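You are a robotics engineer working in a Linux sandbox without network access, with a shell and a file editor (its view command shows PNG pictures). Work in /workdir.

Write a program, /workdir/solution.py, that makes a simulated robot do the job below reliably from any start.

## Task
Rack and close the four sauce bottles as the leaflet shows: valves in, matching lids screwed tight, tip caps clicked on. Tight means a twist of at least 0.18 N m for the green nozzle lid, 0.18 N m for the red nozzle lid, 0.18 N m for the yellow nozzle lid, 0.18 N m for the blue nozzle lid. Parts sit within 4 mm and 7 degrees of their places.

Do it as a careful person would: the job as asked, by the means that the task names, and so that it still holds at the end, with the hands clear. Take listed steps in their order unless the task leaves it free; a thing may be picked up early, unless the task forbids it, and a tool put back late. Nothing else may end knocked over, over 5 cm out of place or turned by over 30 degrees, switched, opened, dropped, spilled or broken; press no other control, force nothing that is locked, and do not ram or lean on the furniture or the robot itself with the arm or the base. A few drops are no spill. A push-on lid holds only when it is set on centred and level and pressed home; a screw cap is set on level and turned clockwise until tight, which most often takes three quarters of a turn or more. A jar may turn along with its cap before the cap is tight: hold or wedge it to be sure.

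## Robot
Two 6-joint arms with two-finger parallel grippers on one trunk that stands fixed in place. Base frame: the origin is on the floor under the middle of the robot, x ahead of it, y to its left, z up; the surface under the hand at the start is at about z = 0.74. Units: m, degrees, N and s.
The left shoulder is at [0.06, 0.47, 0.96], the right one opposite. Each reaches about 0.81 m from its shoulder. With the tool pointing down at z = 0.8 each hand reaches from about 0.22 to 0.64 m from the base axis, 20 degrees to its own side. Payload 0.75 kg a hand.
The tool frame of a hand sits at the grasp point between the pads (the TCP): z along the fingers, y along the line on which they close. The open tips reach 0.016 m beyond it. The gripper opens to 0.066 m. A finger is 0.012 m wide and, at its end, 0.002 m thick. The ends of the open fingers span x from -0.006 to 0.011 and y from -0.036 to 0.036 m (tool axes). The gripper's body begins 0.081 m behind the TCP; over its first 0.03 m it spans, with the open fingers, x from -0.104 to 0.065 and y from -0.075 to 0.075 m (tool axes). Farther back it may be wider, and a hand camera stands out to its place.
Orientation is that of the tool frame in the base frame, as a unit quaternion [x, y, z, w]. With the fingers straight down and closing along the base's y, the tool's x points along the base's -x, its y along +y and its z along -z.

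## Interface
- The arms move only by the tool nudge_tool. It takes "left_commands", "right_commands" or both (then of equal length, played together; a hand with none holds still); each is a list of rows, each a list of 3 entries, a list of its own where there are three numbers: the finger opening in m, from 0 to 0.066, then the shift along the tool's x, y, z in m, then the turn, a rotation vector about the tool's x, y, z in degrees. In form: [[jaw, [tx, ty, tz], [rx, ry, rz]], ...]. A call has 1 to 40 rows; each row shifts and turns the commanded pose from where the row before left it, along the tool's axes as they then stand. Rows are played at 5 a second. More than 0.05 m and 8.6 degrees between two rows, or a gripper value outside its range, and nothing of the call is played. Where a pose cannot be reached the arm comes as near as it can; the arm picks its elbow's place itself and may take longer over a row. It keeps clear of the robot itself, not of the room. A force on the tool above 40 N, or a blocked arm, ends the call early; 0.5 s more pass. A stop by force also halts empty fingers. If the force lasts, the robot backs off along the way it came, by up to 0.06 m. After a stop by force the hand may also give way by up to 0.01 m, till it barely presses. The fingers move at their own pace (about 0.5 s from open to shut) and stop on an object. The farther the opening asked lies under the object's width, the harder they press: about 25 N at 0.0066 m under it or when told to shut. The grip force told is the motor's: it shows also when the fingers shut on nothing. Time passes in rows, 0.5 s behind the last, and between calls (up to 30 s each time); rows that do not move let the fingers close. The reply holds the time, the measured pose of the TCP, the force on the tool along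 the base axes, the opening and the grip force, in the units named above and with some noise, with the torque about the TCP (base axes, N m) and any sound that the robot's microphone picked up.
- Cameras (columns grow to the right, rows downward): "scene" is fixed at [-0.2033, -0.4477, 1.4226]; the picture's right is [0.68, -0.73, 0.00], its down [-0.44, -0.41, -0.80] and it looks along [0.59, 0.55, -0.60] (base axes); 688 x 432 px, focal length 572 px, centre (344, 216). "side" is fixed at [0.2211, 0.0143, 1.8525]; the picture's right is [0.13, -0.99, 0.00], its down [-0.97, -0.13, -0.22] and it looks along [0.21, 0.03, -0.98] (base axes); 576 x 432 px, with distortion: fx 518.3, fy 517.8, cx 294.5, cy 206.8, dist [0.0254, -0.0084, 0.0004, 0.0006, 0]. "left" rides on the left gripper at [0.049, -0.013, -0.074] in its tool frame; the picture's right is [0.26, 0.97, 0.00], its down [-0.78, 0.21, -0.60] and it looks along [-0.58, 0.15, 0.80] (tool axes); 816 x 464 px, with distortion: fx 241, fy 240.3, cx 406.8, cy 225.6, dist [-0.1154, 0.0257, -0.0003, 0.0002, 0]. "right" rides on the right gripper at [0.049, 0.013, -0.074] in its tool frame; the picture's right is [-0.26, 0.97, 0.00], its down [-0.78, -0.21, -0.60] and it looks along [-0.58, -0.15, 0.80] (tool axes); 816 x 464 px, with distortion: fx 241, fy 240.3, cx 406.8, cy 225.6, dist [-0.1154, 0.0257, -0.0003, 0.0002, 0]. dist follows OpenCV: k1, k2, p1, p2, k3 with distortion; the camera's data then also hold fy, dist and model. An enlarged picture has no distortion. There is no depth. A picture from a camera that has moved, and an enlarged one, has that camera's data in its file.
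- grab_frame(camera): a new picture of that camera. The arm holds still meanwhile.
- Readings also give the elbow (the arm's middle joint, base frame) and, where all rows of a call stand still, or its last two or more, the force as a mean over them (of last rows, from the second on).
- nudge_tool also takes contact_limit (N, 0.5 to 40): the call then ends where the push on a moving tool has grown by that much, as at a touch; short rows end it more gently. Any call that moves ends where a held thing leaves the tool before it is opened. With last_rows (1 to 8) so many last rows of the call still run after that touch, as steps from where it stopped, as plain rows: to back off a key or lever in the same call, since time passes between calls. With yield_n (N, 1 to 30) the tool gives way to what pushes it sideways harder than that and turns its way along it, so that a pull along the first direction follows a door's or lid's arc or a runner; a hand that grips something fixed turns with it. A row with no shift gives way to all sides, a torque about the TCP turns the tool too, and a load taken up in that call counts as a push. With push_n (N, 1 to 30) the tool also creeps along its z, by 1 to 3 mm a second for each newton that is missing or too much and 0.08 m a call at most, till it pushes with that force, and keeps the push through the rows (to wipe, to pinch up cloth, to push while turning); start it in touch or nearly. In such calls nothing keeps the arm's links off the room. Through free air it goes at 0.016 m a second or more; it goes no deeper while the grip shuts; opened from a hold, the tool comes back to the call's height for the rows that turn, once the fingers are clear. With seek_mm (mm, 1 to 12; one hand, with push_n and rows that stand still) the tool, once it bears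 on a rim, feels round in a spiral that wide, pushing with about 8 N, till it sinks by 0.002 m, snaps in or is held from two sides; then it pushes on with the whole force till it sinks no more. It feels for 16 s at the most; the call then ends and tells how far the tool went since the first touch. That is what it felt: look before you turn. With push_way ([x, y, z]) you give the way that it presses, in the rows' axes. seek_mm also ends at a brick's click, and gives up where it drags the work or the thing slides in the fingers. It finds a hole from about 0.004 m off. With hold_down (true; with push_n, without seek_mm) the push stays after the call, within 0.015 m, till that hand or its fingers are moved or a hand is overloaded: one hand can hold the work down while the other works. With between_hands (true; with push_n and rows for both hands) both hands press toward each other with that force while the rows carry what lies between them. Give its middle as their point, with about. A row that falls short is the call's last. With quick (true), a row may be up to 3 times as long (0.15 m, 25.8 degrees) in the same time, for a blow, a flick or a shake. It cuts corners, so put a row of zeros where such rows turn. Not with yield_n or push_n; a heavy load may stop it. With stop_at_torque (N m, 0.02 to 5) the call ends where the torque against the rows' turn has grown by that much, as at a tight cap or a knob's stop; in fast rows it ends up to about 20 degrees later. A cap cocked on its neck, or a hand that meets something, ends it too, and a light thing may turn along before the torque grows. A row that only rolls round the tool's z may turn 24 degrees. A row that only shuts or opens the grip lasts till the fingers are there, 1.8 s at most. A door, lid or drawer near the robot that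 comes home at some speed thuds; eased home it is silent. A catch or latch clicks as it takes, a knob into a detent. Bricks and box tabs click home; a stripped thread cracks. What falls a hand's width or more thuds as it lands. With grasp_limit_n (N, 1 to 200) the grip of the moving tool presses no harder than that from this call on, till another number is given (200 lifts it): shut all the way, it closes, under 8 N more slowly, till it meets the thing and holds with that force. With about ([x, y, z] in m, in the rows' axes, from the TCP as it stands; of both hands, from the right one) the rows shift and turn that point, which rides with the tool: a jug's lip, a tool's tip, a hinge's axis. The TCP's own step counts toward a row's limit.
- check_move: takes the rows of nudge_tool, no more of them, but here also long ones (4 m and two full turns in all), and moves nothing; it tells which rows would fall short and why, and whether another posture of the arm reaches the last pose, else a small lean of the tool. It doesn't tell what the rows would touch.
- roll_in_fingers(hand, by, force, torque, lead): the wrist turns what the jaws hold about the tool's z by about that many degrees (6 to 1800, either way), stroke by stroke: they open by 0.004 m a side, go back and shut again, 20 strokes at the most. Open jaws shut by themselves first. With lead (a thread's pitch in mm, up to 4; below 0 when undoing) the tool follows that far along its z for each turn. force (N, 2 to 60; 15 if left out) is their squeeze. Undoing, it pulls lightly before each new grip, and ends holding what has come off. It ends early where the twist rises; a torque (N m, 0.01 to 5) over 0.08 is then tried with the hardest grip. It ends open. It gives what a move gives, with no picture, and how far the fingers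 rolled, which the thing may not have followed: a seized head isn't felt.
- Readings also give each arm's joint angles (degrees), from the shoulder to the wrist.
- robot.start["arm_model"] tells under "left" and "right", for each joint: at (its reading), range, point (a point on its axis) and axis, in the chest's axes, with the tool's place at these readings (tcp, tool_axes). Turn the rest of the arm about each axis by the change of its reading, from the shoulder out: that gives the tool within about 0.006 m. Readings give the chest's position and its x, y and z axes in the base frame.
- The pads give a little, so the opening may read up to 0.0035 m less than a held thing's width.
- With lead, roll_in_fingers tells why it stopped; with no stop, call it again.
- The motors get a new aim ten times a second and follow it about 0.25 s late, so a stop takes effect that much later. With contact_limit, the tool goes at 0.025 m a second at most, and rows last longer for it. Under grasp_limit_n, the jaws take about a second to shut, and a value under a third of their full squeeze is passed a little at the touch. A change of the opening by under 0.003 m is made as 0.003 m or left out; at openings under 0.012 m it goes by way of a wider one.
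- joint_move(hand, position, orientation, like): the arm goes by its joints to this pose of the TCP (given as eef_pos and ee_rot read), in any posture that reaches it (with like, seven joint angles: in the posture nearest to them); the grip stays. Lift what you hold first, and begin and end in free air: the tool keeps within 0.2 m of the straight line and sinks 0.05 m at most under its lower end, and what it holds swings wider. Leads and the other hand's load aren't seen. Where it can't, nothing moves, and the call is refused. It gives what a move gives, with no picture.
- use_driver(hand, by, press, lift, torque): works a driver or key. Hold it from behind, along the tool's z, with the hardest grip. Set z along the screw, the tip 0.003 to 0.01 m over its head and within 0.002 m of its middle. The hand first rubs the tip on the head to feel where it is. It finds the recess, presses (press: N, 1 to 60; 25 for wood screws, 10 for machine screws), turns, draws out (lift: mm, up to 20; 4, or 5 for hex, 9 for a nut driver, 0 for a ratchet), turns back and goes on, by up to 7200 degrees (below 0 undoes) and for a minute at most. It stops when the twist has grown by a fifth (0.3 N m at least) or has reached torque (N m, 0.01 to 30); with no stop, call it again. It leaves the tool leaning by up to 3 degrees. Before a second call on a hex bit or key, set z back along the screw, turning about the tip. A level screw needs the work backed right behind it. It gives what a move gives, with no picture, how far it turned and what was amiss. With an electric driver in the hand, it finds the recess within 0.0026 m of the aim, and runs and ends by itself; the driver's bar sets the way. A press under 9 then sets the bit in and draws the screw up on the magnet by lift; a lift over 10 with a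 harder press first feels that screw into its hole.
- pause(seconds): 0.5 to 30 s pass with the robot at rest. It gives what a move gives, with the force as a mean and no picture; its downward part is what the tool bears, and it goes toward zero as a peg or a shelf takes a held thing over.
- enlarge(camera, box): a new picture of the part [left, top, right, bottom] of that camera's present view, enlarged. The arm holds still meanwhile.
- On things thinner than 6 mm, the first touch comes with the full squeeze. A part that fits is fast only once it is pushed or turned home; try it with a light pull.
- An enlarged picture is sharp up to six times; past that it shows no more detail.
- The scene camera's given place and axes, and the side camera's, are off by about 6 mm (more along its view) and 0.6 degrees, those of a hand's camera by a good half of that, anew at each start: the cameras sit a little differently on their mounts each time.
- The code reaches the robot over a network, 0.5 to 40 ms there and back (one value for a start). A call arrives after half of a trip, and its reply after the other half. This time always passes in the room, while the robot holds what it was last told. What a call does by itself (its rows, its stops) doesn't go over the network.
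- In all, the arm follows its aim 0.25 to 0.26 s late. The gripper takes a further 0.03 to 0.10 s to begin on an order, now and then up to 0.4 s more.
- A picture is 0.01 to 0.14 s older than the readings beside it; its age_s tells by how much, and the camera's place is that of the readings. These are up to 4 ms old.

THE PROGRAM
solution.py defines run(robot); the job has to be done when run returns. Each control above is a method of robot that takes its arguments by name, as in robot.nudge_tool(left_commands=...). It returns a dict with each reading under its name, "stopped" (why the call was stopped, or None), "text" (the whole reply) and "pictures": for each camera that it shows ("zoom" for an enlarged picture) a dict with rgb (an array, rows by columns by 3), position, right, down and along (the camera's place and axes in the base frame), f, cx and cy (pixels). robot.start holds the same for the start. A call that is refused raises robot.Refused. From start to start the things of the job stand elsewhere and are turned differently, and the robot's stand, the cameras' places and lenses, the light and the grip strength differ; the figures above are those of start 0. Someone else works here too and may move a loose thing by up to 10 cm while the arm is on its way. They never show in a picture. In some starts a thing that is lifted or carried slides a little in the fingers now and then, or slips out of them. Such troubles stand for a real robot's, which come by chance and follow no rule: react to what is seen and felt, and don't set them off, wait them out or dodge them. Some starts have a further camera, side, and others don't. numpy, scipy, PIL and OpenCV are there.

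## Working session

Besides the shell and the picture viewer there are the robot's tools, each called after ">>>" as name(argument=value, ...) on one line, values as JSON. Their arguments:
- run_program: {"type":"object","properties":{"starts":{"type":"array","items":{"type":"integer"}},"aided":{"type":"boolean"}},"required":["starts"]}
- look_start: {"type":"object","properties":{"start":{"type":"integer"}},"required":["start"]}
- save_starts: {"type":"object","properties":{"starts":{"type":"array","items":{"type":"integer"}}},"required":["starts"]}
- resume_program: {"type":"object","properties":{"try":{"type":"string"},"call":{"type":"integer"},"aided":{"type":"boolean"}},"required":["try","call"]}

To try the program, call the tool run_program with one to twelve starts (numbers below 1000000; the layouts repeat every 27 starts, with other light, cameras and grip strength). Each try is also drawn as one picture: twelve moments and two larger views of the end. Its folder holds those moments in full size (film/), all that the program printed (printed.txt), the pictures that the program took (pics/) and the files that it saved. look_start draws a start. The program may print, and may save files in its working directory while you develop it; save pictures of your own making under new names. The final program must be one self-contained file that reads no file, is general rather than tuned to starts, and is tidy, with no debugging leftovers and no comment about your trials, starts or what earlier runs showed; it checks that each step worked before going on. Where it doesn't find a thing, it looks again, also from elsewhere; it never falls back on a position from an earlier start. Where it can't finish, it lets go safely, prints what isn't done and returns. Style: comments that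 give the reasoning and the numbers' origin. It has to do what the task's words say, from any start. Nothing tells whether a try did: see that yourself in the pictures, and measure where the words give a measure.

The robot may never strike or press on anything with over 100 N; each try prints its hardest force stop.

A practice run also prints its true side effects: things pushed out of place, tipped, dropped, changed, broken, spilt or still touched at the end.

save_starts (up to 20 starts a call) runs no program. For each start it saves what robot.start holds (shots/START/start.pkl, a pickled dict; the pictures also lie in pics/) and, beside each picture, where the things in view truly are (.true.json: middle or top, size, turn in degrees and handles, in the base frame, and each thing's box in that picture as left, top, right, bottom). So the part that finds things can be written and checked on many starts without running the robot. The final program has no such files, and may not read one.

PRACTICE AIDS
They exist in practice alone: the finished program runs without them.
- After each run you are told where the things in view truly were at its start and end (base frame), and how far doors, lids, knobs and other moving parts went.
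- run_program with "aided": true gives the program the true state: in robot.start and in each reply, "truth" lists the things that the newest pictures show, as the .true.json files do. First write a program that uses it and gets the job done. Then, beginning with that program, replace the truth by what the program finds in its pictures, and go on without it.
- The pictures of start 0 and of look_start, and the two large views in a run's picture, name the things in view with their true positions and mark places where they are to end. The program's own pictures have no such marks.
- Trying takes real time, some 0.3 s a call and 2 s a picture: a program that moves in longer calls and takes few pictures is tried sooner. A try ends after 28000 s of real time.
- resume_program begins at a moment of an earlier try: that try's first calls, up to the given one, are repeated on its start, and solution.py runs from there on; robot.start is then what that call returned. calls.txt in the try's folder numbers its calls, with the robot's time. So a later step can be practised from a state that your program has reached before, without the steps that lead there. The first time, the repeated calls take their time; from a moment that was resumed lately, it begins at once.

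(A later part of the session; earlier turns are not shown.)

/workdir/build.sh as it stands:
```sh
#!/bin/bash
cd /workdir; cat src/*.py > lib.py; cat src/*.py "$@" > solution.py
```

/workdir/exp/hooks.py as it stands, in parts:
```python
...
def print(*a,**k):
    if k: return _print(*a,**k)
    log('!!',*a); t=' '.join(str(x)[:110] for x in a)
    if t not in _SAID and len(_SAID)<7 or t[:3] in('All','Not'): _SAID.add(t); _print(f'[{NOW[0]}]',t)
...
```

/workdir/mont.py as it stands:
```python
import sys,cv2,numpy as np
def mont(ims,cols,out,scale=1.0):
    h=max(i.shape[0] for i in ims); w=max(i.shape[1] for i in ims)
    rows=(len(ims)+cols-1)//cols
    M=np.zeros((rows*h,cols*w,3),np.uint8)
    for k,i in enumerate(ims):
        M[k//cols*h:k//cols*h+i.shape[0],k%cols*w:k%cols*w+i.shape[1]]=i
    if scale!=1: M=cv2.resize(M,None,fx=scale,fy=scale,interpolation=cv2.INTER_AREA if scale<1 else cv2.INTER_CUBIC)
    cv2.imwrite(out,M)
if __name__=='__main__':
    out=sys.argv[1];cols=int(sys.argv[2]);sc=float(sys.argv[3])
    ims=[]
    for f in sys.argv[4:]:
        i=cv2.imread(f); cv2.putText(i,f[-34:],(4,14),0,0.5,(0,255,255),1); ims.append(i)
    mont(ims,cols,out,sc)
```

>>> run_program(starts=[9,29,59,64,45,51])

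```text
start 9: the program ran to its end; ended at 1453 s after 883 calls; force stops 0; side effects: none; picture: runs/047_start9/film.png
truly, at the start (base frame, m): black bottle plate middle [0.338, -0.015, 0.745], turned -90.0 degrees; mint sauce bottle middle [0.302, 0.348, 0.807], turned 78.0 degrees; drip valve middle [0.409, 0.234, 0.751], turned 113.0 degrees; red wine jus bottle middle [0.256, 0.218, 0.807], turned 28.0 degrees; drip valve middle [0.239, 0.131, 0.751], turned 99.0 degrees; mustard bottle middle [0.638, 0.265, 0.807], turned 155.0 degrees; drip valve middle [0.281, -0.245, 0.751], turned -72.0 degrees; aioli bottle middle [0.41, 0.319, 0.807], turned 29.0 degrees; drip valve middle [0.267, -0.338, 0.751], turned -23.0 degrees; green nozzle lid middle [0.383, -0.281, 0.767], turned -90.0 degrees; green tip cap middle [0.412, -0.353, 0.75], turned 38.0 degrees; red nozzle lid middle [0.632, -0.325, 0.767], turned 11.0 degrees; red tip cap middle [0.548, -0.106, 0.75], turned -156.0 degrees; yellow nozzle lid middle [0.241, -0.167, 0.767], turned -169.0 degrees; yellow tip cap middle [0.455, -0.253, 0.75], turned -108.0 degrees; blue nozzle lid middle [0.537, -0.296, 0.767], turned 145.0 degrees
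truly, at the end (base frame, m): black bottle plate middle [0.463, -0.016, 0.797], turned -90.0 degrees; mint sauce bottle middle [0.462, 0.093, 0.817], turned 115.0 degrees; red wine jus bottle middle [0.464, 0.021, 0.817], turned -63.0 degrees; drip valve middle [0.462, 0.092, 0.886], turned 37.0 degrees; mustard bottle middle [0.463, -0.052, 0.817], turned -104.0 degrees; drip valve middle [0.464, -0.052, 0.886], turned -133.0 degrees; aioli bottle middle [0.463, -0.125, 0.817], turned 147.0 degrees; drip valve middle [0.462, -0.125, 0.886], turned 102.0 degrees; green nozzle lid middle [0.462, 0.093, 0.897], turned -42.0 degrees; green tip cap middle [0.462, 0.093, 0.924], turned 152.0 degrees; red nozzle lid middle [0.464, 0.021, 0.897], turned 101.0 degrees; red tip cap middle [0.464, 0.021, 0.924], turned -165.0 degrees; yellow nozzle lid middle [0.463, -0.052, 0.897], turned 105.0 degrees; yellow tip cap middle [0.463, -0.052, 0.924], turned -178.0 degrees; blue nozzle lid middle [0.463, -0.125, 0.897], turned -86.0 degrees; blue tip cap middle [0.463, -0.125, 0.924], turned 32.0 degrees
[639] no longer where it was: blue lid
[883] All four bottles are racked and closed.

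start 29: the program ran to its end; ended at 1504 s after 904 calls; force stops 0; side effects: none; picture: runs/047_start29/film.png
truly, at the start (base frame, m): black bottle plate middle [0.378, 0.035, 0.745], turned -89.0 degrees; mint sauce bottle middle [0.525, 0.382, 0.807], turned -8.0 degrees; drip valve middle [0.68, 0.287, 0.751], turned 43.0 degrees; red wine jus bottle middle [0.313, 0.37, 0.807], turned 91.0 degrees; drip valve middle [0.545, 0.281, 0.751], turned 63.0 degrees; mustard bottle middle [0.288, 0.242, 0.807], turned -2.0 degrees; drip valve middle [0.317, -0.191, 0.751], turned -61.0 degrees; aioli bottle middle [0.43, 0.374, 0.807], turned 61.0 degrees; drip valve middle [0.34, -0.261, 0.751], turned 115.0 degrees; green nozzle lid middle [0.444, -0.205, 0.767], turned -110.0 degrees; green tip cap middle [0.398, -0.333, 0.75], turned -171.0 degrees; red nozzle lid middle [0.585, -0.282, 0.767], turned -177.0 degrees; red tip cap middle [0.62, -0.158, 0.75], turned 53.0 degrees; yellow nozzle lid middle [0.491, -0.28, 0.767], turned -93.0 degrees; yellow tip cap middle [0.418, 0.294, 0.75], turned 60.0 degrees; blue nozzle lid middle [0.524, -0.204, 0.767], turned 10.0 degrees
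truly, at the end (base frame, m): black bottle plate middle [0.513, 0.035, 0.797], turned -90.0 degrees; mint sauce bottle middle [0.511, 0.143, 0.817], turned 116.0 degrees; drip valve middle [0.511, 0.142, 0.886], turned -141.0 degrees; red wine jus bottle middle [0.513, 0.071, 0.817], turned -52.0 degrees; drip valve middle [0.512, 0.07, 0.886], turned -95.0 degrees; mustard bottle middle [0.512, 0.0, 0.817], turned 12.0 degrees; drip valve middle [0.512, 0.0, 0.886], turned -39.0 degrees; aioli bottle middle [0.514, -0.074, 0.817], turned 103.0 degrees; drip valve middle [0.513, -0.075, 0.886], turned 154.0 degrees; green nozzle lid middle [0.511, 0.143, 0.897], turned -93.0 degrees; green tip cap middle [0.511, 0.143, 0.924], turned -70.0 degrees; red nozzle lid middle [0.513, 0.071, 0.897], turned 141.0 degrees; red tip cap middle [0.513, 0.071, 0.924], turned 44.0 degrees; yellow nozzle lid middle [0.512, 0.0, 0.897], turned -78.0 degrees; yellow tip cap middle [0.512, 0.0, 0.924], turned 130.0 degrees; blue nozzle lid middle [0.514, -0.074, 0.897], turned -86.0 degrees
[904] All four bottles are racked and closed.

start 59: the program ran to its end; ended at 1608 s after 980 calls; force stops 0; side effects: none; picture: runs/047_start59/film.png
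truly, at the start (base frame, m): black bottle plate middle [0.338, 0.085, 0.745], turned -90.0 degrees; mint sauce bottle middle [0.561, 0.412, 0.807], turned -106.0 degrees; drip valve middle [0.256, 0.438, 0.751], turned -107.0 degrees; red wine jus bottle middle [0.403, 0.318, 0.807], turned -171.0 degrees; drip valve middle [0.333, 0.412, 0.751], turned 69.0 degrees; mustard bottle middle [0.502, 0.312, 0.807], turned -95.0 degrees; drip valve middle [0.636, -0.225, 0.751], turned 54.0 degrees; aioli bottle middle [0.237, 0.256, 0.807], turned 114.0 degrees; drip valve middle [0.224, -0.208, 0.751], turned 173.0 degrees; green nozzle lid middle [0.386, -0.224, 0.767], turned -179.0 degrees; green tip cap middle [0.237, -0.159, 0.75], turned -16.0 degrees; red nozzle lid middle [0.427, -0.143, 0.767], turned 11.0 degrees; red tip cap middle [0.296, -0.162, 0.75], turned -171.0 degrees; yellow nozzle lid middle [0.303, -0.225, 0.767], turned -163.0 degrees; yellow tip cap middle [0.251, 0.069, 0.75], turned -87.0 degrees; blue nozzle lid middle [0.548, -0.124, 0.767], turned -90.0 degrees
truly, at the end (base frame, m): black bottle plate middle [0.463, 0.084, 0.797], turned -90.0 degrees; mint sauce bottle middle [0.462, 0.194, 0.817], turned 47.0 degrees; red wine jus bottle middle [0.464, 0.119, 0.817], turned -42.0 degrees; drip valve middle [0.463, 0.119, 0.886], turned -123.0 degrees; mustard bottle middle [0.464, 0.049, 0.817], turned 33.0 degrees; drip valve middle [0.461, -0.025, 0.886], turned 103.0 degrees; aioli bottle middle [0.461, -0.025, 0.817], turned -135.0 degrees; drip valve middle [0.463, 0.049, 0.886], turned -94.0 degrees; green nozzle lid middle [0.462, 0.194, 0.897], turned -125.0 degrees; green tip cap middle [0.462, 0.194, 0.924], turned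 106.0 degrees; red nozzle lid middle [0.464, 0.119, 0.897], turned 22.0 degrees; red tip cap middle [0.464, 0.119, 0.924], turned 177.0 degrees; yellow nozzle lid middle [0.464, 0.049, 0.897], turned 159.0 degrees; yellow tip cap middle [0.464, 0.049, 0.924], turned -166.0 degrees; blue nozzle lid middle [0.461, -0.025, 0.897], turned 141.0 degrees; blue tip cap middle [0.461, -0.025, 0.924], turned -111.0 degrees
[204] no longer where it was: valve
[980] All four bottles are racked and closed.

start 64: the program ran to its end; ended at 1728 s after 1045 calls; force stops 0; side effects: none; picture: runs/047_start64/film.png
truly, at the start (base frame, m): black bottle plate middle [0.424, -0.116, 0.745], turned -89.0 degrees; mint sauce bottle middle [0.522, 0.159, 0.807], turned -85.0 degrees; drip valve middle [0.595, 0.223, 0.751], turned 96.0 degrees; red wine jus bottle middle [0.415, 0.121, 0.807], turned -129.0 degrees; drip valve middle [0.426, 0.264, 0.751], turned 15.0 degrees; mustard bottle middle [0.596, 0.11, 0.807], turned -93.0 degrees; drip valve middle [0.344, -0.106, 0.751], turned 158.0 degrees; aioli bottle middle [0.34, 0.253, 0.807], turned -80.0 degrees; drip valve middle [0.578, -0.344, 0.751], turned -94.0 degrees; green nozzle lid middle [0.362, -0.345, 0.767], turned -30.0 degrees; green tip cap middle [0.351, -0.476, 0.75], turned -114.0 degrees; red nozzle lid middle [0.698, -0.392, 0.767], turned -56.0 degrees; red tip cap middle [0.341, 0.071, 0.75], turned -32.0 degrees; yellow nozzle lid middle [0.486, -0.384, 0.767], turned 103.0 degrees; yellow tip cap middle [0.413, -0.456, 0.75], turned 21.0 degrees; blue nozzle lid middle [0.674, -0.302, 0.767], turned -81.0 degrees
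truly, at the end (base frame, m): black bottle plate middle [0.563, -0.116, 0.797], turned -90.0 degrees; mint sauce bottle middle [0.563, -0.007, 0.817], turned 51.0 degrees; drip valve middle [0.563, -0.007, 0.886], turned -149.0 degrees; red wine jus bottle middle [0.564, -0.08, 0.817], turned 61.0 degrees; drip valve middle [0.562, -0.223, 0.886], turned 68.0 degrees; mustard bottle middle [0.564, -0.15, 0.817], turned 134.0 degrees; drip valve middle [0.564, -0.08, 0.886], turned 31.0 degrees; aioli bottle middle [0.563, -0.224, 0.817], turned -6.0 degrees; drip valve middle [0.564, -0.15, 0.886], turned 96.0 degrees; green nozzle lid middle [0.563, -0.007, 0.897], turned 88.0 degrees; green tip cap middle [0.563, -0.007, 0.924], turned 6.0 degrees; red nozzle lid middle [0.564, -0.08, 0.897], turned -7.0 degrees; red tip cap middle [0.564, -0.08, 0.924], turned -2.0 degrees; yellow nozzle lid middle [0.564, -0.15, 0.897], turned -97.0 degrees; yellow tip cap middle [0.564, -0.15, 0.924], turned 172.0 degrees; blue nozzle lid middle [0.563, -0.224, 0.897], turned 174.0 degrees
[1045] All four bottles are racked and closed.

start 45: the program ran to its end; ended at 1447 s after 865 calls; force stops 0; side effects: none; picture: runs/047_start45/film.png
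truly, at the start (base frame, m): black bottle plate middle [0.388, 0.014, 0.745], turned -86.0 degrees; mint sauce bottle middle [0.466, 0.353, 0.807], turned 85.0 degrees; drip valve middle [0.383, 0.389, 0.751], turned 48.0 degrees; red wine jus bottle middle [0.606, 0.32, 0.807], turned 15.0 degrees; drip valve middle [0.314, 0.293, 0.751], turned -15.0 degrees; mustard bottle middle [0.426, 0.269, 0.807], turned 126.0 degrees; drip valve middle [0.294, 0.018, 0.751], turned -8.0 degrees; aioli bottle middle [0.601, 0.413, 0.807], turned -159.0 degrees; drip valve middle [0.325, -0.321, 0.751], turned -80.0 degrees; green nozzle lid middle [0.651, -0.256, 0.767], turned 60.0 degrees; green tip cap middle [0.275, 0.111, 0.75], turned 171.0 degrees; red nozzle lid middle [0.542, -0.249, 0.767], turned 146.0 degrees; red tip cap middle [0.318, 0.219, 0.75], turned -174.0 degrees; yellow nozzle lid middle [0.4, -0.242, 0.767], turned -150.0 degrees; yellow tip cap middle [0.497, -0.177, 0.75], turned -21.0 degrees; blue nozzle lid middle [0.308, -0.228, 0.767], turned -151.0 degrees
truly, at the end (base frame, m): black bottle plate middle [0.512, 0.034, 0.797], turned -90.0 degrees; mint sauce bottle middle [0.513, 0.144, 0.817], turned -139.0 degrees; drip valve middle [0.513, 0.143, 0.886], turned 48.0 degrees; red wine jus bottle middle [0.513, 0.07, 0.817], turned 150.0 degrees; drip valve middle [0.513, -0.003, 0.886], turned 174.0 degrees; mustard bottle middle [0.512, -0.002, 0.817], turned 168.0 degrees; drip valve middle [0.513, 0.07, 0.886], turned 79.0 degrees; aioli bottle middle [0.511, -0.074, 0.817], turned -85.0 degrees; drip valve middle [0.511, -0.075, 0.886], turned -128.0 degrees; green nozzle lid middle [0.513, 0.144, 0.897], turned 1.0 degrees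; green tip cap middle [0.513, 0.144, 0.924], turned -99.0 degrees; red nozzle lid middle [0.513, 0.07, 0.897], turned -158.0 degrees; red tip cap middle [0.513, 0.07, 0.924], turned 66.0 degrees; yellow nozzle lid middle [0.512, -0.002, 0.897], turned -107.0 degrees; yellow tip cap middle [0.512, -0.002, 0.924], turned -81.0 degrees; blue nozzle lid middle [0.511, -0.074, 0.897], turned -106.0 degrees
[865] All four bottles are racked and closed.

start 51: the program ran to its end; ended at 1529 s after 901 calls; force stops 0; side effects: none; picture: runs/047_start51/film.png
truly, at the start (base frame, m): black bottle plate middle [0.387, 0.036, 0.745], turned -92.0 degrees; mint sauce bottle middle [0.552, 0.365, 0.807], turned 26.0 degrees; drip valve middle [0.244, 0.147, 0.751], turned 51.0 degrees; red wine jus bottle middle [0.253, 0.047, 0.807], turned -87.0 degrees; drip valve middle [0.304, 0.296, 0.751], turned -82.0 degrees; mustard bottle middle [0.453, 0.327, 0.807], turned 152.0 degrees; drip valve middle [0.727, -0.261, 0.751], turned 146.0 degrees; aioli bottle middle [0.721, 0.307, 0.807], turned -172.0 degrees; drip valve middle [0.266, -0.236, 0.751], turned 162.0 degrees; green nozzle lid middle [0.454, -0.233, 0.767], turned 166.0 degrees; green tip cap middle [0.313, 0.092, 0.75], turned -136.0 degrees; red nozzle lid middle [0.454, -0.307, 0.767], turned 80.0 degrees; red tip cap middle [0.272, 0.232, 0.75], turned -54.0 degrees; yellow nozzle lid middle [0.356, -0.252, 0.767], turned 121.0 degrees; yellow tip cap middle [0.29, -0.082, 0.75], turned 75.0 degrees; blue nozzle lid middle [0.542, -0.221, 0.767], turned -71.0 degrees
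truly, at the end (base frame, m): black bottle plate middle [0.513, 0.035, 0.797], turned -90.0 degrees; mint sauce bottle middle [0.513, 0.143, 0.817], turned 141.0 degrees; drip valve middle [0.514, 0.072, 0.886], turned -59.0 degrees; red wine jus bottle middle [0.514, 0.071, 0.817], turned -5.0 degrees; drip valve middle [0.512, 0.144, 0.886], turned 104.0 degrees; mustard bottle middle [0.513, -0.001, 0.817], turned -39.0 degrees; drip valve middle [0.512, 0.0, 0.886], turned -19.0 degrees; aioli bottle middle [0.513, -0.073, 0.817], turned -74.0 degrees; drip valve middle [0.513, -0.074, 0.886], turned -7.0 degrees; green nozzle lid middle [0.513, 0.143, 0.897], turned -147.0 degrees; green tip cap middle [0.513, 0.143, 0.924], turned 154.0 degrees; red nozzle lid middle [0.514, 0.071, 0.897], turned -66.0 degrees; red tip cap middle [0.514, 0.071, 0.924], turned 14.0 degrees; yellow nozzle lid middle [0.513, -0.001, 0.897], turned -30.0 degrees; yellow tip cap middle [0.513, -0.001, 0.924], turned 133.0 degrees; blue nozzle lid middle [0.513, -0.073, 0.897], turned -50.0 degrees
[901] All four bottles are racked and closed.
```

```bash
cd /workdir; ls -t v | head -5; ls v | grep -i -E "leaf|card" ; ls runs | head -20; ls -S runs/00[1-4]*/pics | head -30; cat shots/0/pics/*scene.true.json 2>/dev/null | head -c 1500 || ls shots/0
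```

```text
end46.png
a.png
k1.txt
k2.txt
m.png
003_start0
004_start0
005_start0
006_start0
006_start16
006_start8
007_start0
007_start16
007_start8
008_start0
008_start8
009_start8
010_start8
011_start1
011_start16
011_start8
012_start0
012_start1
012_start16
013_start1
runs/003_start0/pics:
000_left.png
012_right.png
000_right.png
011_zoom.png
000_scene.png
001_zoom.png
007_zoom.png
002_zoom.png
006_zoom.png
008_zoom.png
003_zoom.png
010_zoom.png
005_zoom.png
009_zoom.png
004_zoom.png
000_side.png
000_right.json
012_right.json
000_left.json
000_side.json
009_zoom.json
011_zoom.json
006_zoom.json
007_zoom.json
010_zoom.json
000_scene.json
001_zoom.json
003_zoom.json
005_zoom.json
{"time_s": 0.0, "things": [{"name": "black bottle plate", "centre": [0.417, 0.021, 0.745], "size": [0.356, 0.072, 0.01], "yaw": -90.0, "tilt": 0, "foot_top_z": [0.74, 0.75], "box": [310, 220, 476, 322]}, {"name": "mint sauce bottle", "centre": [0.587, 0.31, 0.807], "size": [0.055, 0.055, 0.134], "yaw": -117.0, "tilt": 0, "foot_top_z": [0.74, 0.874], "box": [321, 123, 347, 179]}, {"name": "drip valve", "centre": [0.318, 0.231, 0.751], "size": [0.041, 0.041, 0.022], "yaw": -141.0, "tilt": 0, "foot_top_z": [0.74, 0.762], "box": [256, 233, 278, 249]}, {"name": "red wine jus bottle", "centre": [0.341, 0.347, 0.807], "size": [0.055, 0.055, 0.134], "yaw": 67.0, "tilt": 0, "foot_top_z": [0.74, 0.874], "box": [217, 152, 251, 221]}, {"name": "drip valve", "centre": [0.77, 0.408, 0.751], "size": [0.041, 0.041, 0.022], "yaw": 109.0, "tilt": 0, "foot_top_z": [0.74, 0.762]}, {"name": "mustard bottle", "centre": [0.673, 0.344, 0.807], "size": [0.055, 0.055, 0.134], "yaw": 174.0, "tilt": 0, "foot_top_z": [0.74, 0.874], "box": [346, 107, 361, 159]}, {"name": "drip valve", "centre": [0.338, -0.148, 0.751], "size":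 [0.041, 0.041, 0.022], "yaw": -113.0, "tilt": 0, "foot_top_z": [0.74, 0.762], "box": [425, 327, 452, 350]}, {"name": "aioli bottle", "centre": [0.505, 0.334, 0.807], "size": [0.055, 0.055, 0.134], "yaw": 2.0, "tilt": 0, "foot_top_z": [0.74, 0.874], "box": [285, 125, 313, 190]}, {"name": "drip valve", "centre": [0.463, -0.312, 0.751], "size": [0.041, 0.041, 0.022], "yaw": 29.0, "tilt"
```

```bash
cd /workdir && ./build.sh && wc -l solution.py && grep -n -i "devwrap\|hooks\|open(\|pickle\|imwrite" solution.py | head; ls runs | tail -5; ls runs/003_start0/pics | head -30
```

```text
2518 solution.py
047_start45
047_start51
047_start59
047_start64
047_start9
000_left.json
000_left.png
000_right.json
000_right.png
000_scene.json
000_scene.png
000_side.json
000_side.png
001_zoom.json
001_zoom.png
002_zoom.json
002_zoom.png
003_zoom.json
003_zoom.png
004_zoom.json
004_zoom.png
005_zoom.json
005_zoom.png
006_zoom.json
006_zoom.png
007_zoom.json
007_zoom.png
008_zoom.json
008_zoom.png
009_zoom.json
009_zoom.png
010_zoom.json
010_zoom.png
011_zoom.json
011_zoom.png
```

```bash
cd /workdir && python -c "
import cv2
from mont import mont
ims=[cv2.imread(f'runs/003_start0/pics/{i:03d}_zoom.png') for i in range(1,12)]
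print([im.shape for im in ims])
ims=[cv2.resize(im,(640,480)) for im in ims]
mont(ims,4,'/tmp/leaf.png',0.75)
"
```

```text
[(432, 688, 3), (435, 576, 3), (435, 576, 3), (435, 576, 3), (435, 576, 3), (432, 688, 3), (432, 688, 3), (432, 688, 3), (432, 688, 3), (432, 688, 3), (459, 816, 3)]
```

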